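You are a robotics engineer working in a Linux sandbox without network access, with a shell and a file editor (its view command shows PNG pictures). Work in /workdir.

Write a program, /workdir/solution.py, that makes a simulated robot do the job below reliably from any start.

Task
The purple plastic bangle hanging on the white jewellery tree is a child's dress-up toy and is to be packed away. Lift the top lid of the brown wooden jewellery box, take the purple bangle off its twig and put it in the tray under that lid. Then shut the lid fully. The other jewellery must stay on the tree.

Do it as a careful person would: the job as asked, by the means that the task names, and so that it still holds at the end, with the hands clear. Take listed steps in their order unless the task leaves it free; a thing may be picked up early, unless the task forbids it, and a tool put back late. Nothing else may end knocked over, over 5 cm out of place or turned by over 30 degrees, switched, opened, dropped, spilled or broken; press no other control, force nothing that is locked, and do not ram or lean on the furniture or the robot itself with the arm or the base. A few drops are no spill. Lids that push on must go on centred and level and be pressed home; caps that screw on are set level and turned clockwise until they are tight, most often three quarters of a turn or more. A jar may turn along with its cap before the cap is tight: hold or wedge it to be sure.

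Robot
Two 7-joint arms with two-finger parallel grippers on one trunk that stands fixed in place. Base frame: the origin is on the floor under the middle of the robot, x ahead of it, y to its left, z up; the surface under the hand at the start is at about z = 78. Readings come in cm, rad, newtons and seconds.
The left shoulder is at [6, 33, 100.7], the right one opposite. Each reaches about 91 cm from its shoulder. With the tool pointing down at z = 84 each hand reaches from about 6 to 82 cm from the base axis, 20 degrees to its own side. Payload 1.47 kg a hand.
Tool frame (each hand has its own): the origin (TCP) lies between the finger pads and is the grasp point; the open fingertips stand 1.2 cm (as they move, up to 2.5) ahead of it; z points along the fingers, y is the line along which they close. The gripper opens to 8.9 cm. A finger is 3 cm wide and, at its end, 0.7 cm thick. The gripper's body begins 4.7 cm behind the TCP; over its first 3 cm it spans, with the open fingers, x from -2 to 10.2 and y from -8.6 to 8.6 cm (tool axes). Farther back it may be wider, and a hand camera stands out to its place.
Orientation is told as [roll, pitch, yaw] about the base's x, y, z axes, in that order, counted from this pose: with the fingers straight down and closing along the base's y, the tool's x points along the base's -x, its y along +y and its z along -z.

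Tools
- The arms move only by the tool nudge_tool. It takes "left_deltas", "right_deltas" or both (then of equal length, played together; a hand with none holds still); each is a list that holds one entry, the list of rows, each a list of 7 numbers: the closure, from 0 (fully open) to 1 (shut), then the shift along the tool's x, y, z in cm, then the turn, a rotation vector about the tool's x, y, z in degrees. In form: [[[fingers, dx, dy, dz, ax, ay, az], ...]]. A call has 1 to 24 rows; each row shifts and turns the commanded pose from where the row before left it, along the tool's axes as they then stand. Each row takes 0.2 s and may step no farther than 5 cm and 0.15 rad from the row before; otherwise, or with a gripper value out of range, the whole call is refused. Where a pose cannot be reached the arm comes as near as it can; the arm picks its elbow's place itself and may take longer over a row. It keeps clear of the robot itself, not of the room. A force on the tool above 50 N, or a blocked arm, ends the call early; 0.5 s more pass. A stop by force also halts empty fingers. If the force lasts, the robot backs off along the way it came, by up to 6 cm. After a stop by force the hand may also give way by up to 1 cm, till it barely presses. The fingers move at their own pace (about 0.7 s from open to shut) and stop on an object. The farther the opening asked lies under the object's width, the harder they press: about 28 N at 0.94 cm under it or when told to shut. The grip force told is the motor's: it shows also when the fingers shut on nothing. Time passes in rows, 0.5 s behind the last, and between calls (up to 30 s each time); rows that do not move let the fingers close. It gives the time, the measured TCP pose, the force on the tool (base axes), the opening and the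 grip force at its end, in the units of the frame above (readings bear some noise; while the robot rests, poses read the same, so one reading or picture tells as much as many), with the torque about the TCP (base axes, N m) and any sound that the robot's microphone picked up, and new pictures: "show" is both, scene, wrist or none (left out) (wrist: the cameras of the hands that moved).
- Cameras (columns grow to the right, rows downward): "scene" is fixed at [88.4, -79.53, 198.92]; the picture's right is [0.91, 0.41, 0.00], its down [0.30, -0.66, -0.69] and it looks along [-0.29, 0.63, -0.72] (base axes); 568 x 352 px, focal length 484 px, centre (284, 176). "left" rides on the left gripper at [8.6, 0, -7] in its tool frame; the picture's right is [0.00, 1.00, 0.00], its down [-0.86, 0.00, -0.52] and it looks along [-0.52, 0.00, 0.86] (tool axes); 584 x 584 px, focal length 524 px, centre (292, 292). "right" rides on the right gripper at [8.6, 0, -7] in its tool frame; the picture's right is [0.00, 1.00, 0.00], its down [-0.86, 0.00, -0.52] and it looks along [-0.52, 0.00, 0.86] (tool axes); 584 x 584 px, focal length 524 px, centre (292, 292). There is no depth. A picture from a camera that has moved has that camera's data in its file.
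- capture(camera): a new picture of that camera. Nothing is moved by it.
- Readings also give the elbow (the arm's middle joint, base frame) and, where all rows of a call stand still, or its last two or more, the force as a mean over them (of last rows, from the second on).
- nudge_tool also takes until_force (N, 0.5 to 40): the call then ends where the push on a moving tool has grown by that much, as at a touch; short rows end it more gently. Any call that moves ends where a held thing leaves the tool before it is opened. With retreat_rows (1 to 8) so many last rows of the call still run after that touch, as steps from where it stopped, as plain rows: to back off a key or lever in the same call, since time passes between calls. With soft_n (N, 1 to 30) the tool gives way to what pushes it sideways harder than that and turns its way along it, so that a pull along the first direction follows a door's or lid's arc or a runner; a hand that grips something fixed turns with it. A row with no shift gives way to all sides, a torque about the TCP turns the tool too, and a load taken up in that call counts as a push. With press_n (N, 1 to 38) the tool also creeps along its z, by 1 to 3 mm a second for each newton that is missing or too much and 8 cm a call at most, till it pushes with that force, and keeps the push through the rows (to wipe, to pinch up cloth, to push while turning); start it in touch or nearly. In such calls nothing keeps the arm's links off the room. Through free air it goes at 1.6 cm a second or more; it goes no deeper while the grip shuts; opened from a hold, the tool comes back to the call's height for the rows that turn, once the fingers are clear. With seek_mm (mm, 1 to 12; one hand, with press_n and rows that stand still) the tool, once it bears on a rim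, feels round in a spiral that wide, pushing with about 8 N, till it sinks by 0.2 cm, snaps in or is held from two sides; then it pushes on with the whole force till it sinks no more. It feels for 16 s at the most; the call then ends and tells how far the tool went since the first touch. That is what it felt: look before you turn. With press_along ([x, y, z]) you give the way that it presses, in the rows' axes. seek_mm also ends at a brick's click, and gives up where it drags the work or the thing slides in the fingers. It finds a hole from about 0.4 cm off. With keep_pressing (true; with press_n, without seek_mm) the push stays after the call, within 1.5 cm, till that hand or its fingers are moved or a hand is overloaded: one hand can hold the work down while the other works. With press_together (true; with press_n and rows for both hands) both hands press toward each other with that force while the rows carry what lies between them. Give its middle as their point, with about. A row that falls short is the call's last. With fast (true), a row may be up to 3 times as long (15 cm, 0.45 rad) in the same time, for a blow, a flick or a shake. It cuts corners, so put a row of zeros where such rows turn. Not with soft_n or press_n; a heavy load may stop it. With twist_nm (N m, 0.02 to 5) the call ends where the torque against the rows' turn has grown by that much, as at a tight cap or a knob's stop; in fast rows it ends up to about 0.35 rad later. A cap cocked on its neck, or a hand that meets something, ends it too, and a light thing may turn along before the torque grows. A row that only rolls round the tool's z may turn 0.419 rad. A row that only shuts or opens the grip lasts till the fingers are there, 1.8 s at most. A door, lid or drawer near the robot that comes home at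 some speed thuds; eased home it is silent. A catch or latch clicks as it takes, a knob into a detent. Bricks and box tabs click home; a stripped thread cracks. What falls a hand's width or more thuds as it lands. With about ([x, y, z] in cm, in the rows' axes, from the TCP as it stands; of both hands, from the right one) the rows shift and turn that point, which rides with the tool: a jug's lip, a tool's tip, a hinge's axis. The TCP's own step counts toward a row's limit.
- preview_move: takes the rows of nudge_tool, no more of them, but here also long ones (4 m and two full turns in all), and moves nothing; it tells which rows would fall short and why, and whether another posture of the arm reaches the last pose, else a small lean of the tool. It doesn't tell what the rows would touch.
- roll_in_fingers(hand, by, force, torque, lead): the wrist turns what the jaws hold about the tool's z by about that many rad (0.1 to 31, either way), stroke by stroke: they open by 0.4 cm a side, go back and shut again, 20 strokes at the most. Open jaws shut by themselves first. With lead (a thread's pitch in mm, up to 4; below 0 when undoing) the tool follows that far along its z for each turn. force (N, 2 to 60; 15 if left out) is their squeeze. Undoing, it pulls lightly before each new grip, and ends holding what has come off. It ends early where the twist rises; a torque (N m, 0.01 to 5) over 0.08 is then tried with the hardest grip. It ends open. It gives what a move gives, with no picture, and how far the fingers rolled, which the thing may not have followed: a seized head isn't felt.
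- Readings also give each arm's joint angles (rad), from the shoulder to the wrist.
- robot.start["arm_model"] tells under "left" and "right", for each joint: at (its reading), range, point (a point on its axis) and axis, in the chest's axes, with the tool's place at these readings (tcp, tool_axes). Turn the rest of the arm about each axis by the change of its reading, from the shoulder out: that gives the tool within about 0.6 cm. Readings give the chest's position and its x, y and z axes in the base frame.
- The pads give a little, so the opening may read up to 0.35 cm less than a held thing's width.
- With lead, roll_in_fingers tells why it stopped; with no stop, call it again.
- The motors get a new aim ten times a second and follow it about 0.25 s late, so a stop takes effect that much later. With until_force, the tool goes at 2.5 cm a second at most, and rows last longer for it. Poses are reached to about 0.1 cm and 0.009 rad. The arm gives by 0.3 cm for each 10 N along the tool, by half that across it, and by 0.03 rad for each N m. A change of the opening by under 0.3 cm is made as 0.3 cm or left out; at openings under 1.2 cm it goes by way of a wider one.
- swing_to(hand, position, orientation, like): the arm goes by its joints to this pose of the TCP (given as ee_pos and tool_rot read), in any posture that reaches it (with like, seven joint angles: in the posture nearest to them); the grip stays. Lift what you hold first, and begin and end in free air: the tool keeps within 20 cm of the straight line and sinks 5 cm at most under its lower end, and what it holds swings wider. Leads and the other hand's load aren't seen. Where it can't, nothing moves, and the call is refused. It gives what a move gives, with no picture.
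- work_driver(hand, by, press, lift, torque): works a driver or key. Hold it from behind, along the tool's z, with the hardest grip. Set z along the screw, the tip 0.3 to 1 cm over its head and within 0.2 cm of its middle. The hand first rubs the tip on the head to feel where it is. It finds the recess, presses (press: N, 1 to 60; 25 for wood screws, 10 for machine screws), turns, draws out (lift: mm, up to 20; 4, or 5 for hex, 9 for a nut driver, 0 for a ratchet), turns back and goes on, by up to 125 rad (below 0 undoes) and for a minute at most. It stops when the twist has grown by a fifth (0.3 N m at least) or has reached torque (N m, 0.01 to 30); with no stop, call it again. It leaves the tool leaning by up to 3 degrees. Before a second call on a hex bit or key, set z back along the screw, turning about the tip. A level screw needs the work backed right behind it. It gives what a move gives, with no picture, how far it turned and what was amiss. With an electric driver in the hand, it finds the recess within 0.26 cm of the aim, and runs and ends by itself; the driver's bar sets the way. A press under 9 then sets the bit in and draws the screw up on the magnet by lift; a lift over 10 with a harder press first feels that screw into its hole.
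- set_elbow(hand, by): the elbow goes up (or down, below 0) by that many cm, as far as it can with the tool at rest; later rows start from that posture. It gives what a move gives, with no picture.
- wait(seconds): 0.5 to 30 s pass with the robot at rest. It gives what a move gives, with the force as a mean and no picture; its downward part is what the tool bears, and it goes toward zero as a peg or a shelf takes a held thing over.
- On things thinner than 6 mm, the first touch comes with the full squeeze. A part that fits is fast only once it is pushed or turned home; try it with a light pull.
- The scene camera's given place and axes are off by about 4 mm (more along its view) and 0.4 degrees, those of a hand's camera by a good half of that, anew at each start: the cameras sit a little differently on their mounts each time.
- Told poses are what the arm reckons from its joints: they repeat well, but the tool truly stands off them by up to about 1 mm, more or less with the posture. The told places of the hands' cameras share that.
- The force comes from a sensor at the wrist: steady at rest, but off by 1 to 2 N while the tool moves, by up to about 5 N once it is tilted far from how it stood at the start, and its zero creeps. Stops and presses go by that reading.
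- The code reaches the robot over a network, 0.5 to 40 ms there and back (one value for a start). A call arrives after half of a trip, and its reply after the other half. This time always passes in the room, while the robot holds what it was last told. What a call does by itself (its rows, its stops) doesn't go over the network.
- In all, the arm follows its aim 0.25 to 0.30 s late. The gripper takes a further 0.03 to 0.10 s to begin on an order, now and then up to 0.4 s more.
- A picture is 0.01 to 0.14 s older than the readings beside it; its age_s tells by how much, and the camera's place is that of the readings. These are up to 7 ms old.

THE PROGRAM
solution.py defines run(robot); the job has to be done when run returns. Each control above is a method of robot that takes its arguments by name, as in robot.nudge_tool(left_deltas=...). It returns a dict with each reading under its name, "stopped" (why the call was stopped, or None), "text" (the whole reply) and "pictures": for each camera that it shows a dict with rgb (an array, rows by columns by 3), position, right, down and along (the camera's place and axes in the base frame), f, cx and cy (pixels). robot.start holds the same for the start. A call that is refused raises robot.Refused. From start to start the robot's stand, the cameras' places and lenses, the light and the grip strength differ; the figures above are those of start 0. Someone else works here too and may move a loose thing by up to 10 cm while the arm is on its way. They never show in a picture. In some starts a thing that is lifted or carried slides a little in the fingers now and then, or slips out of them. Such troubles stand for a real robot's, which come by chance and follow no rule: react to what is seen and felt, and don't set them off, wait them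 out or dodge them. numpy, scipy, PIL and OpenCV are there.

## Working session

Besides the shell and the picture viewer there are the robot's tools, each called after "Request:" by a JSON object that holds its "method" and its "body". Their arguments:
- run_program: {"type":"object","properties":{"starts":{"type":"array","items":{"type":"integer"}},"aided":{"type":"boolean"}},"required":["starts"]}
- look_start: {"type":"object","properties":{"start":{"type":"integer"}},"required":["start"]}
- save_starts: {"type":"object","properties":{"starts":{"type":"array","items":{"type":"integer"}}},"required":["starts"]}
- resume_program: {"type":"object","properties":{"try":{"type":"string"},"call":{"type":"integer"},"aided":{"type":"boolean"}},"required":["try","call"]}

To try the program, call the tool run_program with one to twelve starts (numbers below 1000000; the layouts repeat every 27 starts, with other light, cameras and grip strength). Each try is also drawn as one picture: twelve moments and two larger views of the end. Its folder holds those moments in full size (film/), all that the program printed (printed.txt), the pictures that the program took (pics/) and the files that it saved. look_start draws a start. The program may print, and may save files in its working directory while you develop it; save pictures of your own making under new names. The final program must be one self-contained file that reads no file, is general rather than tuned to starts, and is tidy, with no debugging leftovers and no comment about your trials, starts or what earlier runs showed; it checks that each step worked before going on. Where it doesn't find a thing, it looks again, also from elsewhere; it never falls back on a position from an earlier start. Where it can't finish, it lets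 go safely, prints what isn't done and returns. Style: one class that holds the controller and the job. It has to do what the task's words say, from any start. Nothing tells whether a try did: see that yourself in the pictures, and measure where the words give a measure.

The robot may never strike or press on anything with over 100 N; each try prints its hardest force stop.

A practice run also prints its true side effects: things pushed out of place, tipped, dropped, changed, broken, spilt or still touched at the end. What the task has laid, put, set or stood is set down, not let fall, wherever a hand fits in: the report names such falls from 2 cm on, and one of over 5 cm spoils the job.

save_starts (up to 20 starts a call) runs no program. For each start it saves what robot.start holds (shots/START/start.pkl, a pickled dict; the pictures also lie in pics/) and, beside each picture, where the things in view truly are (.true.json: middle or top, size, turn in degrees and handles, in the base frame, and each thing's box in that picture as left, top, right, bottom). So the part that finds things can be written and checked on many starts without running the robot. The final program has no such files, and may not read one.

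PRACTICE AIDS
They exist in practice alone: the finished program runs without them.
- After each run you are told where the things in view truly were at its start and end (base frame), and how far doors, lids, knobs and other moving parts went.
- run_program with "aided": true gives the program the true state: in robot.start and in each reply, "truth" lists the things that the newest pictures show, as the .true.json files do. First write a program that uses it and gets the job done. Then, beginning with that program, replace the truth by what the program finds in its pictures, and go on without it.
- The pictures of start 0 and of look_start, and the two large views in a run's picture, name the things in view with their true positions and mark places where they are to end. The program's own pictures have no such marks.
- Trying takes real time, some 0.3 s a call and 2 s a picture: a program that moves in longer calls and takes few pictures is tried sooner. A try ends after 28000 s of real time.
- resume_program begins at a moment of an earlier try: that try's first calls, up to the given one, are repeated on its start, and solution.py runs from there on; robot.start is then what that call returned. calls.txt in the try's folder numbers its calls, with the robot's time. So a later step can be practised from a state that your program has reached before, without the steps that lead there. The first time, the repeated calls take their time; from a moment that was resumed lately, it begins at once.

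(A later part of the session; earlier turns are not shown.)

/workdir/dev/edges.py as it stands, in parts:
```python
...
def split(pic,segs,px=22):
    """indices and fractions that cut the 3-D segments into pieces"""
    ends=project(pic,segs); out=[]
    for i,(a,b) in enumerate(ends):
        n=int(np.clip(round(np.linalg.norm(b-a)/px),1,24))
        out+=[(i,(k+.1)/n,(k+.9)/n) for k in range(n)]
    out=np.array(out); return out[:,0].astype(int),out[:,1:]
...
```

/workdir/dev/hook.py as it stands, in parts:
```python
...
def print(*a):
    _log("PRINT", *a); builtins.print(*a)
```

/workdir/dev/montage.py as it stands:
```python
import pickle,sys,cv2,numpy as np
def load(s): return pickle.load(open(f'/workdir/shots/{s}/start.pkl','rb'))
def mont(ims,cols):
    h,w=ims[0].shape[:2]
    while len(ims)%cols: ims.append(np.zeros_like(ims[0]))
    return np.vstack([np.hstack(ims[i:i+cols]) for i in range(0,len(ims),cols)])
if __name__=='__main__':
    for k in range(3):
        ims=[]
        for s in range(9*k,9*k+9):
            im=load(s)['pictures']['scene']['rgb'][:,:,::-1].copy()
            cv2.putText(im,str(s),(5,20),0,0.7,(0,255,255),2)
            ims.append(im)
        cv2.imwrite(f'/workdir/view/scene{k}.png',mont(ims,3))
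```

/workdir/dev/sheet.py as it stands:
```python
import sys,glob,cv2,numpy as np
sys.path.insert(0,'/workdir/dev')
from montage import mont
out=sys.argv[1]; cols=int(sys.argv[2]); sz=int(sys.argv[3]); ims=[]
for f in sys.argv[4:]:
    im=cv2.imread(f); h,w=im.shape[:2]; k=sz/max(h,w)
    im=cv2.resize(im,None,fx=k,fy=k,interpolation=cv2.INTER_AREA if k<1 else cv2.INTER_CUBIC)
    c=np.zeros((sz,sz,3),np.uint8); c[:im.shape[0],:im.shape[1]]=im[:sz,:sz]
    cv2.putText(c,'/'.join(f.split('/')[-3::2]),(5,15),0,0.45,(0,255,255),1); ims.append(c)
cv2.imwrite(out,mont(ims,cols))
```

Request:
{"method": "run_program", "body": {"starts": [15,16,17,18,19,20,21,22,23,24,25,26], "aided": true}}

```text
start 15: the program ran to its end; ended at 110 s after 59 calls; force stops 0; side effects: none; picture: runs/010_start15/film.png
truly, at the start (base frame, cm): jewellery box lid middle [44.0, -9.0, 90.9], turned to -0.0 degrees (shut 0.0, open 98.0); purple bangle middle [82.4, 16.7, 109.0], turned -113.0 degrees; top tray of the jewellery box top [44.0, -9.0, 87.4], turned -90.0 degrees; upper drawer of the jewellery box middle [42.0, -9.0, 84.1], slid to 0.0 (shut 0.0, open 10.0); jewellery box middle [44.0, -9.0, 84.2], turned -90.0 degrees
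truly, at the end (base frame, cm): jewellery box lid middle [43.6, -9.0, 90.9], turned to -0.0 degrees (shut 0.0, open 98.0); purple bangle middle [42.8, -8.9, 88.0], turned 90.0 degrees; top tray of the jewellery box top [43.7, -9.0, 87.4], turned -90.0 degrees; upper drawer of the jewellery box middle [41.7, -9.0, 84.1], slid to 0.0 (shut 0.0, open 10.0); jewellery box middle [43.7, -9.0, 84.2], turned -90.0 degrees; lower drawer of the jewellery box middle [41.7, -9.0, 79.9], slid to 0.0 (shut 0.0, open 10.0); twig offcut middle [56.5, 29.4, 78.2], turned -82.0 degrees; pencil middle [60.0, 15.0, 78.4], turned -82.0 degrees; twig offcut middle [60.9, 38.6, 78.2], turned -60.0 degrees
truly, parts that move: jewellery box lid turns from 0 (shut) to 98 (open) degrees: -0 at the start, -0 to 98 on the way, -0 at the end; upper drawer of the jewellery box slides from 0 (shut) to 100 (open) mm: 0 at the start, 0 to 0 on the way, 0 at the end; lower drawer of the jewellery box slides from 0 (shut) to 100 (open) mm: 0 at the start, 0 to 0 on the way, 0 at the end
Done: the bangle lies in the tray and the lid is shut.

start 16: the program ran to its end; ended at 113 s after 59 calls; force stops 0; side effects: none; picture: runs/010_start16/film.png
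truly, at the start (base frame, cm): jewellery box lid middle [49.0, -14.0, 90.9], turned to -0.0 degrees (shut 0.0, open 98.0); purple bangle middle [87.4, 11.7, 109.0], turned -113.0 degrees; top tray of the jewellery box top [49.0, -14.0, 87.4], turned -90.0 degrees; upper drawer of the jewellery box middle [47.0, -14.0, 84.1], slid to 0.0 (shut 0.0, open 10.0)
truly, at the end (base frame, cm): jewellery box lid middle [48.7, -14.0, 90.9], turned to -0.0 degrees (shut 0.0, open 98.0); purple bangle middle [47.9, -13.8, 88.0], turned 90.0 degrees; top tray of the jewellery box top [48.8, -14.0, 87.4], turned -90.0 degrees; upper drawer of the jewellery box middle [46.8, -14.0, 84.1], slid to 0.0 (shut 0.0, open 10.0); jewellery box middle [48.8, -14.0, 84.2], turned -90.0 degrees; lower drawer of the jewellery box middle [46.8, -14.0, 79.9], slid to 0.0 (shut 0.0, open 10.0); twig offcut middle [61.5, 24.4, 78.2], turned -82.0 degrees; twig offcut middle [65.9, 33.6, 78.2], turned -60.0 degrees
truly, parts that move: jewellery box lid turns from 0 (shut) to 98 (open) degrees: -0 at the start, -0 to 98 on the way, -0 at the end; upper drawer of the jewellery box slides from 0 (shut) to 100 (open) mm: 0 at the start, 0 to 0 on the way, 0 at the end; lower drawer of the jewellery box slides from 0 (shut) to 100 (open) mm: 0 at the start, 0 to 0 on the way, 0 at the end
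Done: the bangle lies in the tray and the lid is shut.

start 17: the program ran to its end; ended at 114 s after 59 calls; force stops 0; side effects: none; picture: runs/010_start17/film.png
truly, at the start (base frame, cm): jewellery box lid middle [44.0, -14.0, 90.9], turned to -0.0 degrees (shut 0.0, open 98.0); purple bangle middle [82.4, 11.7, 109.0], turned -113.0 degrees; top tray of the jewellery box top [44.0, -14.0, 87.4], turned -90.0 degrees; upper drawer of the jewellery box middle [42.0, -14.0, 84.1], slid to 0.0 (shut 0.0, open 10.0); jewellery box middle [44.0, -14.0, 84.2], turned -90.0 degrees
truly, at the end (base frame, cm): jewellery box lid middle [43.6, -13.7, 90.9], turned to -0.0 degrees (shut 0.0, open 98.0); purple bangle middle [42.9, -13.5, 88.0], turned 90.0 degrees; top tray of the jewellery box top [43.6, -13.7, 87.4], turned -90.0 degrees; upper drawer of the jewellery box middle [41.6, -13.7, 84.1], slid to 0.0 (shut 0.0, open 10.0); jewellery box middle [43.6, -13.7, 84.2], turned -90.0 degrees; lower drawer of the jewellery box middle [41.6, -13.7, 79.9], slid to 0.0 (shut 0.0, open 10.0); twig offcut middle [56.5, 24.4, 78.2], turned -82.0 degrees; pencil middle [60.0, 10.0, 78.4], turned -82.0 degrees
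truly, parts that move: jewellery box lid turns from 0 (shut) to 98 (open) degrees: -0 at the start, -0 to 98 on the way, -0 at the end; upper drawer of the jewellery box slides from 0 (shut) to 100 (open) mm: 0 at the start, 0 to 0 on the way, 0 at the end; lower drawer of the jewellery box slides from 0 (shut) to 100 (open) mm: 0 at the start, 0 to 0 on the way, 0 at the end
Done: the bangle lies in the tray and the lid is shut.

start 18: the program ran to its end; ended at 114 s after 59 calls; force stops 0; side effects: none; picture: runs/010_start18/film.png
truly, at the start (base frame, cm): jewellery box lid middle [44.0, -9.0, 90.9], turned to -0.0 degrees (shut 0.0, open 98.0); purple bangle middle [82.4, 16.7, 109.0], turned -113.0 degrees; top tray of the jewellery box top [44.0, -9.0, 87.4], turned -90.0 degrees; upper drawer of the jewellery box middle [42.0, -9.0, 84.1], slid to 0.0 (shut 0.0, open 10.0); jewellery box middle [44.0, -9.0, 84.2], turned -90.0 degrees
truly, at the end (base frame, cm): jewellery box lid middle [43.6, -9.2, 90.9], turned to -0.0 degrees (shut 0.0, open 98.0); purple bangle middle [42.9, -9.3, 88.0], turned 90.0 degrees; top tray of the jewellery box top [43.6, -9.2, 87.4], turned -90.0 degrees; upper drawer of the jewellery box middle [41.7, -9.2, 84.1], slid to 0.0 (shut 0.0, open 10.0); jewellery box middle [43.6, -9.2, 84.2], turned -90.0 degrees; lower drawer of the jewellery box middle [41.7, -9.2, 79.9], slid to 0.0 (shut 0.0, open 10.0); twig offcut middle [56.5, 29.4, 78.2], turned -82.0 degrees; pencil middle [60.0, 15.0, 78.4], turned -82.0 degrees; twig offcut middle [60.9, 38.6, 78.2], turned -60.0 degrees
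truly, parts that move: jewellery box lid turns from 0 (shut) to 98 (open) degrees: -0 at the start, -0 to 98 on the way, -0 at the end; upper drawer of the jewellery box slides from 0 (shut) to 100 (open) mm: 0 at the start, 0 to 0 on the way, 0 at the end; lower drawer of the jewellery box slides from 0 (shut) to 100 (open) mm: 0 at the start, 0 to 0 on the way, 0 at the end
Done: the bangle lies in the tray and the lid is shut.

start 19: the program ran to its end; ended at 110 s after 57 calls; force stops 0; side effects: none; picture: runs/010_start19/film.png
truly, at the start (base frame, cm): jewellery box lid middle [49.0, -14.0, 90.9], turned to -0.0 degrees (shut 0.0, open 98.0); purple bangle middle [87.4, 11.7, 109.0], turned -113.0 degrees; top tray of the jewellery box top [49.0, -14.0, 87.4], turned -90.0 degrees; upper drawer of the jewellery box middle [47.0, -14.0, 84.1], slid to 0.0 (shut 0.0, open 10.0); jewellery box middle [49.0, -14.0, 84.2], turned -90.0 degrees
truly, at the end (base frame, cm): jewellery box lid middle [48.7, -13.7, 90.9], turned to -0.0 degrees (shut 0.0, open 98.0); purple bangle middle [49.7, -13.7, 88.0], turned 88.0 degrees; top tray of the jewellery box top [48.7, -13.7, 87.4], turned -90.0 degrees; upper drawer of the jewellery box middle [46.7, -13.7, 84.1], slid to 0.0 (shut 0.0, open 10.0); jewellery box middle [48.7, -13.7, 84.2], turned -90.0 degrees; lower drawer of the jewellery box middle [46.7, -13.7, 79.9], slid to 0.0 (shut 0.0, open 10.0); twig offcut middle [61.5, 24.4, 78.2], turned -82.0 degrees; twig offcut middle [65.9, 33.6, 78.2], turned -60.0 degrees
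truly, parts that move: jewellery box lid turns from 0 (shut) to 98 (open) degrees: -0 at the start, -0 to 98 on the way, -0 at the end; upper drawer of the jewellery box slides from 0 (shut) to 100 (open) mm: 0 at the start, 0 to 0 on the way, 0 at the end; lower drawer of the jewellery box slides from 0 (shut) to 100 (open) mm: 0 at the start, 0 to 0 on the way, 0 at the end
Done: the bangle lies in the tray and the lid is shut.

start 20: the program ran to its end; ended at 114 s after 59 calls; force stops 0; side effects: none; picture: runs/010_start20/film.png
truly, at the start (base frame, cm): jewellery box lid middle [44.0, -14.0, 90.9], turned to -0.0 degrees (shut 0.0, open 98.0); purple bangle middle [82.4, 11.7, 109.0], turned -113.0 degrees; top tray of the jewellery box top [44.0, -14.0, 87.4], turned -90.0 degrees; upper drawer of the jewellery box middle [42.0, -14.0, 84.1], slid to 0.0 (shut 0.0, open 10.0); jewellery box middle [44.0, -14.0, 84.2], turned -90.0 degrees; lower drawer of the jewellery box middle [42.0, -14.0, 79.9], slid to 0.0 (shut 0.0, open 10.0)
truly, at the end (base frame, cm): jewellery box lid middle [43.6, -14.0, 90.9], turned to -0.0 degrees (shut 0.0, open 98.0); purple bangle middle [43.1, -13.9, 88.0], turned 89.0 degrees; top tray of the jewellery box top [43.7, -14.0, 87.4], turned -90.0 degrees; upper drawer of the jewellery box middle [41.7, -14.0, 84.1], slid to 0.0 (shut 0.0, open 10.0); jewellery box middle [43.7, -14.0, 84.2], turned -90.0 degrees; lower drawer of the jewellery box middle [41.7, -14.0, 79.9], slid to 0.0 (shut 0.0, open 10.0); twig offcut middle [56.5, 24.4, 78.2], turned -82.0 degrees; twig offcut middle [60.9, 33.6, 78.2], turned -60.0 degrees; pencil middle [60.0, 10.0, 78.4], turned -82.0 degrees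; twig offcut middle [65.8, 27.4, 78.4], turned -140.0 degrees
truly, parts that move: jewellery box lid turns from 0 (shut) to 98 (open) degrees: -0 at the start, -0 to 98 on the way, -0 at the end; upper drawer of the jewellery box slides from 0 (shut) to 100 (open) mm: 0 at the start, 0 to 0 on the way, 0 at the end; lower drawer of the jewellery box slides from 0 (shut) to 100 (open) mm: 0 at the start, 0 to 0 on the way, 0 at the end
Done: the bangle lies in the tray and the lid is shut.

start 21: the program ran to its end; ended at 129 s after 75 calls; force stops 0; side effects: none; picture: runs/010_start21/film.png
truly, at the start (base frame, cm): jewellery box lid middle [44.0, -14.0, 90.9], turned to -0.0 degrees (shut 0.0, open 98.0); purple bangle middle [82.4, 11.7, 109.0], turned -113.0 degrees; top tray of the jewellery box top [44.0, -14.0, 87.4], turned -90.0 degrees; upper drawer of the jewellery box middle [42.0, -14.0, 84.1], slid to 0.0 (shut 0.0, open 10.0); jewellery box middle [44.0, -14.0, 84.2], turned -90.0 degrees
truly, at the end (base frame, cm): jewellery box lid middle [44.0, -14.1, 90.9], turned to -0.0 degrees (shut 0.0, open 98.0); purple bangle middle [43.1, -14.1, 88.0], turned 90.0 degrees; top tray of the jewellery box top [44.0, -14.1, 87.4], turned -91.0 degrees; upper drawer of the jewellery box middle [42.1, -14.1, 84.1], slid to 0.0 (shut 0.0, open 10.0); jewellery box middle [44.0, -14.1, 84.2], turned -91.0 degrees; lower drawer of the jewellery box middle [42.1, -14.1, 79.9], slid to 0.0 (shut 0.0, open 10.0); twig offcut middle [56.5, 24.4, 78.2], turned -82.0 degrees; twig offcut middle [60.9, 33.6, 78.2], turned -60.0 degrees; pencil middle [60.0, 10.0, 78.4], turned -82.0 degrees
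truly, parts that move: jewellery box lid turns from 0 (shut) to 98 (open) degrees: -0 at the start, -0 to 98 on the way, -0 at the end; upper drawer of the jewellery box slides from 0 (shut) to 100 (open) mm: 0 at the start, 0 to 0 on the way, 0 at the end; lower drawer of the jewellery box slides from 0 (shut) to 100 (open) mm: 0 at the start, 0 to 0 on the way, 0 at the end
Trying to put the bangle in the tray: the hand did not feel the surface at its height
Trying to put the bangle in the tray: the hand did not feel the surface at its height
Done: the bangle lies in the tray and the lid is shut.

start 22: the program ran to its end; ended at 114 s after 59 calls; force stops 0; side effects: none; picture: runs/010_start22/film.png
truly, at the start (base frame, cm): jewellery box lid middle [44.0, -14.0, 90.9], turned to -0.0 degrees (shut 0.0, open 98.0); purple bangle middle [82.4, 11.7, 109.0], turned -113.0 degrees; top tray of the jewellery box top [44.0, -14.0, 87.4], turned -90.0 degrees
truly, at the end (base frame, cm): jewellery box lid middle [43.7, -13.8, 90.9], turned to -0.0 degrees (shut 0.0, open 98.0); purple bangle middle [43.1, -14.0, 88.0], turned 89.0 degrees; top tray of the jewellery box top [43.8, -13.8, 87.4], turned -90.0 degrees; upper drawer of the jewellery box middle [41.8, -13.8, 84.1], slid to 0.0 (shut 0.0, open 10.0); jewellery box middle [43.8, -13.8, 84.2], turned -90.0 degrees; lower drawer of the jewellery box middle [41.8, -13.8, 79.9], slid to 0.0 (shut 0.0, open 10.0); twig offcut middle [56.5, 24.4, 78.2], turned -82.0 degrees; twig offcut middle [60.9, 33.6, 78.2], turned -60.0 degrees; pencil middle [60.0, 10.0, 78.4], turned -82.0 degrees
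truly, parts that move: jewellery box lid turns from 0 (shut) to 98 (open) degrees: -0 at the start, -0 to 98 on the way, -0 at the end; upper drawer of the jewellery box slides from 0 (shut) to 100 (open) mm: 0 at the start, 0 to 0 on the way, 0 at the end; lower drawer of the jewellery box slides from 0 (shut) to 100 (open) mm: 0 at the start, 0 to 0 on the way, 0 at the end
Done: the bangle lies in the tray and the lid is shut.

start 23: the program ran to its end; ended at 121 s after 66 calls; force stops 0; side effects: none; picture: runs/010_start23/film.png
truly, at the start (base frame, cm): jewellery box lid middle [44.0, -14.0, 90.9], turned to -0.0 degrees (shut 0.0, open 98.0); purple bangle middle [82.4, 11.7, 109.0], turned -113.0 degrees; top tray of the jewellery box top [44.0, -14.0, 87.4], turned -90.0 degrees; upper drawer of the jewellery box middle [42.0, -14.0, 84.1], slid to 0.0 (shut 0.0, open 10.0); jewellery box middle [44.0, -14.0, 84.2], turned -90.0 degrees
truly, at the end (base frame, cm): jewellery box lid middle [43.8, -14.1, 90.9], turned to -0.0 degrees (shut 0.0, open 98.0); purple bangle middle [42.6, -14.0, 88.0], turned 88.0 degrees; top tray of the jewellery box top [43.8, -14.1, 87.4], turned -91.0 degrees; upper drawer of the jewellery box middle [41.8, -14.1, 84.1], slid to 0.0 (shut 0.0, open 10.0); jewellery box middle [43.8, -14.1, 84.2], turned -91.0 degrees; lower drawer of the jewellery box middle [41.8, -14.1, 79.9], slid to 0.0 (shut 0.0, open 10.0); twig offcut middle [56.5, 24.4, 78.2], turned -82.0 degrees; twig offcut middle [60.9, 33.6, 78.2], turned -60.0 degrees; pencil middle [60.0, 10.0, 78.4], turned -82.0 degrees; twig offcut middle [65.8, 27.4, 78.4], turned -140.0 degrees
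truly, parts that move: jewellery box lid turns from 0 (shut) to 98 (open) degrees: -0 at the start, -0 to 98 on the way, -0 at the end; upper drawer of the jewellery box slides from 0 (shut) to 100 (open) mm: 0 at the start, 0 to 0 on the way, 0 at the end; lower drawer of the jewellery box slides from 0 (shut) to 100 (open) mm: 0 at the start, 0 to 0 on the way, 0 at the end
Trying to put the bangle in the tray: the hand did not feel the surface at its height
Done: the bangle lies in the tray and the lid is shut.

start 24: the program ran to its end; ended at 151 s after 85 calls; force stops 0; side effects: none; picture: runs/010_start24/film.png
truly, at the start (base frame, cm): jewellery box lid middle [44.0, -14.0, 90.9], turned to -0.0 degrees (shut 0.0, open 98.0); purple bangle middle [82.4, 11.7, 109.0], turned -113.0 degrees; top tray of the jewellery box top [44.0, -14.0, 87.4], turned -90.0 degrees
truly, at the end (base frame, cm): jewellery box lid middle [43.8, -14.1, 90.9], turned to -0.0 degrees (shut 0.0, open 98.0); purple bangle middle [43.4, -14.2, 88.0], turned 89.0 degrees; top tray of the jewellery box top [43.9, -14.1, 87.4], turned -90.0 degrees; upper drawer of the jewellery box middle [41.9, -14.1, 84.1], slid to 0.0 (shut 0.0, open 10.0); jewellery box middle [43.9, -14.1, 84.2], turned -90.0 degrees; lower drawer of the jewellery box middle [41.9, -14.1, 79.9], slid to 0.0 (shut 0.0, open 10.0); twig offcut middle [56.5, 24.4, 78.2], turned -82.0 degrees; twig offcut middle [60.9, 33.6, 78.2], turned -60.0 degrees; pencil middle [60.0, 10.0, 78.4], turned -82.0 degrees
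truly, parts that move: jewellery box lid turns from 0 (shut) to 98 (open) degrees: -0 at the start, -0 to 98 on the way, -0 at the end; upper drawer of the jewellery box slides from 0 (shut) to 100 (open) mm: 0 at the start, 0 to 0 on the way, 0 at the end; lower drawer of the jewellery box slides from 0 (shut) to 100 (open) mm: 0 at the start, 0 to 0 on the way, 0 at the end
Trying to put the bangle in the tray: the hand did not feel the surface at its height
Trying to put the bangle in the tray: the hand did not feel the surface at its height
Trying to put the bangle in the tray: the hand did not feel the surface at its height
Done: the bangle lies in the tray and the lid is shut.

start 25: the program ran to its end; ended at 114 s after 59 calls; force stops 0; side effects: none; picture: runs/010_start25/film.png
truly, at the start (base frame, cm): jewellery box lid middle [44.0, -14.0, 90.9], turned to -0.0 degrees (shut 0.0, open 98.0); purple bangle middle [82.4, 11.7, 109.0], turned -113.0 degrees; top tray of the jewellery box top [44.0, -14.0, 87.4], turned -90.0 degrees
truly, at the end (base frame, cm): jewellery box lid middle [43.7, -14.1, 90.9], turned to -0.0 degrees (shut 0.0, open 98.0); purple bangle middle [43.1, -13.8, 88.0], turned 89.0 degrees; top tray of the jewellery box top [43.7, -14.1, 87.4], turned -91.0 degrees; upper drawer of the jewellery box middle [41.8, -14.1, 84.1], slid to 0.0 (shut 0.0, open 10.0); jewellery box middle [43.7, -14.1, 84.2], turned -91.0 degrees; lower drawer of the jewellery box middle [41.8, -14.1, 79.9], slid to 0.0 (shut 0.0, open 10.0); twig offcut middle [56.5, 24.4, 78.2], turned -82.0 degrees; twig offcut middle [60.9, 33.6, 78.2], turned -60.0 degrees; pencil middle [60.0, 10.0, 78.4], turned -82.0 degrees
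truly, parts that move: jewellery box lid turns from 0 (shut) to 98 (open) degrees: -0 at the start, -0 to 98 on the way, -0 at the end; upper drawer of the jewellery box slides from 0 (shut) to 100 (open) mm: 0 at the start, 0 to 0 on the way, 0 at the end; lower drawer of the jewellery box slides from 0 (shut) to 100 (open) mm: 0 at the start, 0 to 0 on the way, 0 at the end
Done: the bangle lies in the tray and the lid is shut.

start 26: the program ran to its end; ended at 115 s after 59 calls; force stops 0; side effects: none; picture: runs/010_start26/film.png
truly, at the start (base frame, cm): jewellery box lid middle [44.0, -14.0, 90.9], turned to -0.0 degrees (shut 0.0, open 98.0); purple bangle middle [82.4, 11.7, 109.0], turned -113.0 degrees; top tray of the jewellery box top [44.0, -14.0, 87.4], turned -90.0 degrees; upper drawer of the jewellery box middle [42.0, -14.0, 84.1], slid to 0.0 (shut 0.0, open 10.0); jewellery box middle [44.0, -14.0, 84.2], turned -90.0 degrees
truly, at the end (base frame, cm): jewellery box lid middle [43.7, -14.1, 90.9], turned to -0.0 degrees (shut 0.0, open 98.0); purple bangle middle [42.8, -14.2, 88.0], turned 89.0 degrees; top tray of the jewellery box top [43.8, -14.1, 87.4], turned -90.0 degrees; upper drawer of the jewellery box middle [41.8, -14.1, 84.1], slid to 0.0 (shut 0.0, open 10.0); jewellery box middle [43.8, -14.1, 84.2], turned -90.0 degrees; lower drawer of the jewellery box middle [41.8, -14.1, 79.9], slid to 0.0 (shut 0.0, open 10.0); twig offcut middle [56.5, 24.4, 78.2], turned -82.0 degrees; twig offcut middle [60.9, 33.6, 78.2], turned -60.0 degrees; pencil middle [60.0, 10.0, 78.4], turned -82.0 degrees
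truly, parts that move: jewellery box lid turns from 0 (shut) to 98 (open) degrees: -0 at the start, -0 to 98 on the way, -0 at the end; upper drawer of the jewellery box slides from 0 (shut) to 100 (open) mm: 0 at the start, 0 to 0 on the way, 0 at the end; lower drawer of the jewellery box slides from 0 (shut) to 100 (open) mm: 0 at the start, 0 to 0 on the way, 0 at the end
Done: the bangle lies in the tray and the lid is shut.
```

```bash
cd /workdir && cat > dev/lg.py <<'E'
import sys,re
# usage: lg.py run_start [t0 t1] [regex]
f=sys.argv[1]; t0=float(sys.argv[2]) if len(sys.argv)>2 else 0; t1=float(sys.argv[3]) if len(sys.argv)>3 else 1e9; pat=sys.argv[4] if len(sys.argv)>4 else ''
t=0
for l in open(f'/workdir/runs/{f}/log.txt'):
    try: t=float(l.split()[0])
    except: pass
    if not t0<=t<=t1 or ' colours ' in l or not re.search(pat,l): continue
    if 'q' not in sys.argv[5:]: l=re.sub(r' q \[[^\]]*\]','',l)
    l=re.sub(r'stopped in row (\d+) \(\w+ hand\): (.{0,22})[^|]*',r'STOP\1 \2 ',l)
    l=re.sub(r'array|np\.float64','',l); l=re.sub(r'(\.\d\d)\d+',r'\1',l); l=re.sub(r' +',' ',l); l=l.replace('[ ','[').replace(' ]',']')
    l=re.sub(r'\| lid (\S+) \[[^\]]*\]',r'|L\1',l)
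    print(l.rstrip())
E
python3 dev/lg.py 010_start24 55 112 'left|ring|PRINT'; echo; python3 dev/lg.py 010_start19 52 80 'left|ring|PRINT'
```

```text
57.4 move left [82.18 11.84 109.61 -15.59 45.] err [0.13 -0.07 -0.03 0.05 -0.08] F [-0.8, 1.4, 0.9] gap 8.87 |L98.0 B [82.4 11.7 109.] 1 [-0.33 0.04 0.49]
59.5 grip left 6.02 gap 7.19 F [-0.6, 1.3, 1.2] |L98.0 B [82.5 11.7 109.] 1 [-0.29 0.02 0.57]
61.3 move left [76.73 13.36 115.27 -15.59 45.] err [-0.01 0.06 -0.18 -0.03 -0.02] F [-0.5, 1.0, 0.5] gap 7.19 |L98.0 B [76.9 13.4 114.5] 1 [-0.29 -0.03 0.54]
66.7 move left [42.03 10.95 98.88 -180.09 0.] err [1.4 0.01 0.67 6.52 1.38] F [-0.5, -0.1, -0.1] gap 7.13 |L98.0 B [43.8 11. 99.2] 43 [-0.38 0. 0.34]
67.4 move left [42.03 10.95 98.88 -180.09 0.] err [0.08 -0.05 -0.1 0.26 -0.23] F [-0.2, 0.1, 0.1] gap 7.13 |L98.0 B [42.5 10.9 98.4] 44 [-0.39 -0. 0.38]
71.8 move left [43.18 -14.03 98.3 -180.07 0.] err [-0.11 -0.03 0.04 -0.05 -0.23] F [-0.4, 0.3, 0.0] gap 7.13 |L98.0 B [43.5 -14. 98.] 44 [-0.43 0.06 0.34]
71.8 ring (([40.49, -14.16, 100.19]), ([-0.64, 0.03, -0.77])) 0.09
72.9 move left [43.18 -14.03 94.6 -180.07 0.] err [-0.01 -0.04 0.07 -0.16 0.29] F [-0.3, 0.1, 0.3] gap 7.13 |L98.0 B [43.6 -14.1 94.3] 44 [-0.43 -0.03 0.37]
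75.6 move left [43.18 -14.03 90.3 -180.07 0.] err [0.02 0.02 0.47 0.01 -0.11] F [-0.3, 0.2, 0.7] gap 7.13 STOP9 the force on the tool |L98.0 B [43.6 -14. 90.4] 44 [-0.4 0.01 0.37]
76.8 move left [43.18 -14.03 88.5 -180.07 0.] err [0.02 0.01 2.27 0.01 -0.11] F [-0.4, 0.3, 0.9] gap 7.13 STOP3 the force on the tool |L98.0 B [43.6 -14. 90.4] 44 [-0.4 0.02 0.37]
78.2 move left [43.18 -14.03 99.1 -180.07 0.] err [-0.01 0.07 -0. -0.05 0.29] F [-0.4, 0.1, 0.0] gap 7.13 |L98.0 B [43.6 -13.9 98.7] 44 [-0.43 0.06 0.4]
PRINT Trying to put the bangle in the tray: the hand did not feel the surface at its height
80.5 move left [42.01 10.98 98.9 -180.07 0.] err [-0.04 -0.04 -0.02 -0.05 -0.29] F [-0.5, -0.1, 0.1] gap 7.13 |L98.0 B [42.4 10.9 98.5] 44 [-0.43 -0.04 0.38]
84.0 move left [43.18 -14.03 98.31 -180.07 0.] err [0.08 0.08 0.07 0.07 0.11] F [-0.3, 0.2, 0.4] gap 7.13 |L98.0 B [43.7 -14. 98.] 44 [-0.44 -0.05 0.38]
84.0 ring (([40.93, -13.71, 100.03]), ([-0.65, 0.02, -0.76])) 0.24
85.1 move left [43.18 -14.03 94.61 -180.07 0.] err [0.02 -0.01 -0. 0.07 0.29] F [-0.1, -0.1, 0.3] gap 7.13 |L98.0 B [43.6 -14. 94.2] 44 [-0.4 0.04 0.41]
87.5 move left [43.18 -14.03 90.31 -180.07 0.] err [0.02 -0.02 0.42 0.07 -0.57] F [-2.1, 1.5, 6.2] gap 7.13 |L98.0 B [43.6 -14.1 90.4] 45 [-0.4 -0.05 0.33]
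88.5 move left [43.18 -14.03 88.51 -180.07 0.] err [0.02 -0.02 2.2 0.07 -0.69] F [-0.4, -0.1, 0.1] gap 7.13 STOP3 the force on the tool |L98.0 B [43.6 -14.1 90.3] 46 [-0.4 -0.05 0.41]
89.9 move left [43.18 -14.03 99.11 -180.07 0.] err [0.09 0.02 -0. 0.06 0.63] F [0.0, 0.0, -0.3] gap 7.13 |L98.0 B [43.6 -14. 98.7] 44 [-0.33 0.01 0.41]
PRINT Trying to put the bangle in the tray: the hand did not feel the surface at its height
92.3 move left [42.01 10.98 98.91 -180.07 0.] err [0.04 -0.09 -0.09 -0.05 -0.11] F [-0.5, 0.1, 0.0] gap 7.13 |L98.0 B [42.4 10.9 98.4] 45 [-0.35 0.01 0.42]
95.7 move left [43.16 -14.06 98.31 -180.06 0.] err [-0.02 0.05 -0.01 -0.05 -0.11] F [-0.2, 0.1, 0.2] gap 7.13 |L98.0 B [43.5 -14. 97.9] 45 [-0.36 0.01 0.4]
95.7 ring (([41. , -13.89, 99.8]), ([-0.65, 0.03, -0.76])) 0.28
96.8 move left [43.16 -14.06 94.61 -180.06 0.] err [0.02 0.01 -0.03 -0.05 -0.11] F [-0.4, 0.1, 0.2] gap 7.13 |L98.0 B [43.6 -14.1 94.2] 45 [-0.42 -0.05 0.38]
99.2 move left [43.16 -14.06 90.31 -180.06 0.] err [0.04 -0.08 0.39 0.06 -0.17] F [-2.2, 0.8, 6.1] gap 7.13 |L98.0 B [43.6 -14.1 90.3] 45 [-0.4 0.04 0.4]
100.2 move left [43.16 -14.06 88.51 -180.06 0.] err [0.03 -0.09 2.18 0.06 0.] F [-0.8, 0.3, 1.0] gap 7.13 STOP2 the force on the tool |L98.0 B [43.6 -14.1 90.3] 46 [-0.41 0.05 0.39]
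101.6 move left [43.16 -14.06 99.11 -180.06 0.] err [-0.09 0.01 -0. 0.06 0.17] F [-0.3, 0.0, 0.0] gap 7.13 |L98.0 B [43.5 -14. 98.8] 46 [-0.43 0.05 0.31]
PRINT Trying to put the bangle in the tray: the hand did not feel the surface at its height
104.6 move left [41.99 10.94 98.91 -180.06 0.] err [0.1 -0.11 0.05 -0.05 0.] F [-0.4, 0.1, 0.0] gap 7.13 |L98.0 B [42.5 10.8 99.1] 45 [-0.41 -0.03 -0.14]
108.8 move left [43.19 -14.06 98.31 -180.07 0.] err [-0.03 0.04 0.04 -0.04 0.] F [-0.4, 0.1, 0.0] gap 7.13 |L98.0 B [43.5 -14. 98.5] 45 [-0.34 0.02 -0.15]
108.8 ring (([42.44, -13.94, 99.08]), ([-0.74, 0.01, -0.68])) 0.64
110.0 move left [43.91 -14.14 94.62 -180.07 0.] err [0.06 0. 0.01 -0.04 0.] F [-0.3, 0.1, 0.1] gap 7.13 |L98.0 B [44.3 -14.1 94.8] 45 [-0.33 0.04 -0.17]

55.0 move left [87.04 12.02 109.97 -29.61 60.] err [0.06 -0.13 0.04 -0.01 0.1] F [-1.7, -1.6, 1.4] gap 8.88 |L98.0 B [87.4 11.7 109.] 1 [-0.7 0.02 0.81]
56.4 grip left 6.02 gap 7.2 F [-1.5, -1.4, 1.3] |L98.0 B [87.4 11.6 109.] 1 [-0.58 0.12 0.82]
58.2 move left [81.02 15.44 113.97 -29.61 60.] err [-0.03 0. 0.04 -0.01 0.1] F [-1.7, -1.2, 1.4] gap 7.2 |L98.0 B [81.3 15.1 113.1] 2 [-0.57 0.14 0.83]
63.8 move left [47.38 11.07 98.98 -180.45 0.] err [0.07 0.04 -0.12 -0.07 -0.29] F [-0.2, 0.1, 0.3] gap 7.2 |L98.0 B [48. 11.1 98.] 59 [-0.55 -0. 0.86]
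67.1 move left [48.4 -13.89 98.39 -180.47 0.] err [0. -0.04 -0.02 0.07 -0.23] F [0.3, 0.2, 0.8] gap 7.2 |L98.0 B [48.9 -14. 97.6] 59 [-0.5 -0.07 0.77]
67.1 ring (([47.25, -13.86, 97.89]), ([-0.83, -0.13, -0.54])) 0.45
68.2 move left [49.55 -13.96 94.69 -180.47 0.] err [0.01 -0.02 0.05 0.07 0.11] F [0.0, -0.2, 0.8] gap 7.2 |L98.0 B [50. -14.1 93.9] 59 [-0.44 -0.11 0.84]
70.6 move left [49.55 -13.96 90.39 -180.47 0.] err [-0.04 -0.06 0.21 0.18 0.] F [-1.2, 1.0, 4.8] gap 7.2 |L98.0 B [50. -14.1 89.8] 59 [-0.49 -0.08 0.8]
73.4 move left [49.55 -13.96 88.59 -180.47 0.] err [-0. 0.01 0.6 -0.05 0.11] F [-0.1, 0.3, 1.5] gap 7.2 STOP12 the force on the tool |L98.0 B [50. -14. 88.4] 84 [-0.45 -0.05 0.79]
74.5 grip left 8.43 gap 8.48 F [0.0, 0.0, 0.5] |L98.0 B [49.9 -14. 88.] 90 [-0.44 -0.06 1.21]
75.8 move left [49.55 -13.96 91.69 -180.47 0.] err [0.02 0. 0.03 -0.05 0.11] F [0.1, 0.4, 0.5] gap 8.48 |L98.0 B [49.9 -14. 88.] 90 [-0.34 -0.04 3.72]
77.0 move left [49.55 -13.96 98.69 -180.47 0.] err [-0.03 0.04 -0.07 -0.05 0.17] F [0.0, 0.2, -0.2] gap 8.48 |L98.0 B [49.9 -14. 88.] 90 [-0.41 -0.08 10.62]
```

```bash
cd /workdir && python3 dev/lg.py 010_start24 40 58 'left|ring|PRINT'; echo; for s in 15 16 17 18 19 20 21 22 23 24 25 26; do echo "-- $s"; grep " ring " runs/010_start$s/log.txt | sed -e 's/array//g' -e 's/  */ /g' | cut -c1-90 | head -4; done
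```

```text
40.8 grip left 8.88 gap 8.87 F [-0.1, -0.2, -0.1] |L98.0 B [82.4 11.7 109.] 1 [-1.64 -48.84 3.07]
45.3 move left [50. 28. 112. -20. 92.] err [0.02 0.03 -0.14 0.2 -0.32] F [-1.1, 1.7, 1.3] gap 8.87 |L98.0 B [82.4 11.7 109.] 1 [-3.89 4.41 35.9]
45.3 ring (([82.32, 11.88, 109.04]), ([-0.76, 0.41, 0.5])) 0.77
49.1 move left [77.04 14.99 116.15 -30.46 45.] err [-0.03 0.04 0.26 -0.12 0.21] F [-1.0, 1.0, 0.6] gap 8.87 |L98.0 B [82.4 11.7 109.] 1 [-0.8 0.13 9.72]
49.1 ring (([82.55, 11.63, 108.3]), ([0.92, -0.39, 0.])) 0.94
51.7 move left [76.65 13.28 115.4 -15.59 45.] err [0.03 -0.1 -0.12 -0.03 -0.08] F [-0.7, 1.1, 0.6] gap 8.87 |L98.0 B [82.4 11.7 109.] 1 [-0.25 -0.11 8.62]
51.7 ring (([82.63, 11.71, 108.17]), ([0.92, -0.38, 0.])) 0.90
54.0 move left [79.45 12.6 112.44 -15.59 45.] err [-0.09 -0. 0.1 -0.03 -0.08] F [-0.5, 1.1, 0.6] gap 8.87 |L98.0 B [82.4 11.7 109.] 1 [-0.25 0.05 4.75]
57.4 move left [82.18 11.84 109.61 -15.59 45.] err [0.13 -0.07 -0.03 0.05 -0.08] F [-0.8, 1.4, 0.9] gap 8.87 |L98.0 B [82.4 11.7 109.] 1 [-0.33 0.04 0.49]

-- 15
43.0 ring (([ 82.56, 16.66, 109.07]), ([-0.92, 0.38, 0. ])) 0.9751562500000001
46.2 ring (([ 82.51, 16.67, 108.95]), ([-0.92, 0.39, 0. ])) 1.0
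47.7 ring (([ 82.3 , 16.72, 109.02]), ([ 0.92, -0.39, 0.05])) 1.0
67.5 ring (([42.92, -8.97, 97.7 ]), ([-0.04, 0. , -1. ])) 0.871325
-- 16
43.6 ring (([ 87. , 11.73, 109. ]), ([ 0.92, -0.39, 0.06])) 0.8167625
47.1 ring (([ 87.28, 11.61, 109.02]), ([ 0.92, -0.39, 0.04])) 1.0
48.5 ring (([ 87.29, 11.62, 108.98]), ([ 0.92, -0.39, 0.03])) 0.9975
68.6 ring (([ 47.94, -13.94, 97.42]), ([-0.03, -0. , -1. ])) 0.9143749999999999
-- 17
43.7 ring (([ 82.48, 11.72, 109.2 ]), ([-0.77, 0.4 , 0.49])) 0.7501249999999999
48.0 ring (([ 82.27, 11.7 , 109.11]), ([ 0.92, -0.39, 0.05])) 1.0
50.0 ring (([ 82.34, 11.59, 109.08]), ([ 0.92, -0.39, 0.04])) 0.995
70.4 ring (([ 43.33, -13.84, 97.34]), ([-0.03, -0. , -1. ])) 0.9311999999999999
-- 18
45.3 ring (([ 82.19, 16.89, 109.12]), ([ 0.91, -0.4 , 0.05])) 0.9776125
48.7 ring (([ 82.25, 16.85, 109.01]), ([ 0.92, -0.39, 0.05])) 1.0
50.4 ring (([ 82.32, 16.84, 108.96]), ([ 0.92, -0.39, 0.03])) 1.0
70.5 ring (([43.23, -9.05, 97.2 ]), ([-0.03, -0. , -1. ])) 0.9505687500000001
-- 19
43.6 ring (([ 86.93, 12.07, 109.26]), ([-0.8 , 0.32, 0.51])) 0.7769208554506302
47.8 ring (([ 87.69, 11.7 , 108.23]), ([ 0.92, -0.39, 0. ])) 0.941736104786396
50.5 ring (([ 87.66, 11.66, 108.5 ]), ([ 0.92, -0.39, 0. ])) 0.8880374750912189
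67.1 ring (([ 47.25, -13.86, 97.89]), ([-0.83, -0.13, -0.54])) 0.45322265624999997
-- 20
43.2 ring (([ 82.39, 11.65, 109.3 ]), ([-0.78, 0.39, 0.49])) 0.81435
47.0 ring (([ 82.25, 11.67, 109.14]), ([ 0.92, -0.39, 0.05])) 1.0
49.9 ring (([ 82.23, 11.64, 109.1 ]), ([ 0.92, -0.39, 0.05])) 1.0
70.7 ring (([ 43.35, -14.1 , 97.35]), ([-0.02, -0.01, -1. ])) 0.9288
-- 21
43.3 ring (([ 82.17, 11.53, 108.63]), ([-0.76, 0.39, 0.52])) 0.8578625000000001
46.1 ring (([ 82.56, 11.59, 108.09]), ([ 0.92, -0.39, -0. ])) 0.9295453062571586
47.5 ring (([ 82.5 , 11.55, 108.24]), ([ 0.92, -0.4 , -0. ])) 0.9138888764381408
64.0 ring (([ 42.61, -14.14, 98.35]), ([-0.76, -0.01, -0.64])) 0.6379547035105526
-- 22
45.5 ring (([ 82.5 , 11.85, 109.05]), ([-0.76, 0.41, 0.49])) 0.8877820128444582
48.9 ring (([ 82.56, 11.76, 108.97]), ([-0.92, 0.39, 0. ])) 1.0
50.3 ring (([ 82.42, 11.94, 109.02]), ([ 0.92, -0.39, 0.04])) 1.0
70.1 ring (([ 43.27, -13.87, 97.71]), ([-0.03, -0.01, -1. ])) 0.87075
-- 23
44.2 ring (([ 82.32, 11.48, 109.17]), ([-0.76, 0.4 , 0.51])) 0.885188796138391
47.1 ring (([ 82.76, 11.55, 108.21]), ([ 0.92, -0.4 , 0. ])) 0.9294097159802913
48.5 ring (([ 82.77, 11.52, 108.15]), ([ 0.92, -0.4 , 0. ])) 0.9146180494129658
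65.7 ring (([ 42.49, -14.05, 98.75]), ([-0.85, -0.07, -0.52])) 0.10984375275671482
-- 24
45.3 ring (([ 82.32, 11.88, 109.04]), ([-0.76, 0.41, 0.5 ])) 0.774375
49.1 ring (([ 82.55, 11.63, 108.3 ]), ([ 0.92, -0.39, 0. ])) 0.944201382547617
51.7 ring (([ 82.63, 11.71, 108.17]), ([ 0.92, -0.38, 0. ])) 0.9017360988259315
71.8 ring (([ 40.49, -14.16, 100.19]), ([-0.64, 0.03, -0.77])) 0.09425
-- 25
44.1 ring (([ 82.22, 11.29, 109.16]), ([-0.76, 0.42, 0.49])) 0.80325
47.5 ring (([ 82.09, 11.35, 108.98]), ([ 0.91, -0.4 , 0.05])) 1.0
49.8 ring (([ 82.17, 11.35, 108.93]), ([ 0.91, -0.4 , 0.04])) 0.9975
69.8 ring (([ 43.04, -13.86, 97.5 ]), ([-0.03, 0.02, -1. ])) 0.950525
-- 26
44.7 ring (([ 82.87, 11.59, 108.81]), ([-0.79, 0.44, 0.44])) 0.9111666605472564
48.6 ring (([ 82.45, 11.76, 108.93]), ([-0.92, 0.4 , 0. ])) 1.0
50.8 ring (([ 82.29, 11.87, 109.01]), ([ 0.92, -0.39, 0.04])) 0.9975
71.6 ring (([ 43. , -13.96, 97.18]), ([-0.04, -0.01, -1. ])) 0.90723125
```

```bash
cd /workdir && ls runs/010_start24/pics/*left.png runs/010_start24/pics/*right.png | xargs -n1 basename | tr '\n' ' '; cat runs/010_start24/pics/024_left.json; ls runs/010_start24/pics | grep true | head -3; L=$(ls runs/010_start24/pics/*left.png | sed -n '2,5p;8p'); python3 dev/sheet.py view/a.png 3 520 $L $(ls runs/010_start25/pics/*left.png | tail -1)
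```

```text
000_left.png 000_right.png 005_right.png 007_right.png 021_right.png 025_left.png 027_left.png 030_left.png 040_right.png 043_left.png 051_right.png 054_left.png 062_right.png 065_left.png 073_right.png 076_left.png 087_right.png 088_right.png 090_right.png 092_right.png 105_right.png cat: runs/010_start24/pics/024_left.json: No such file or directory
```

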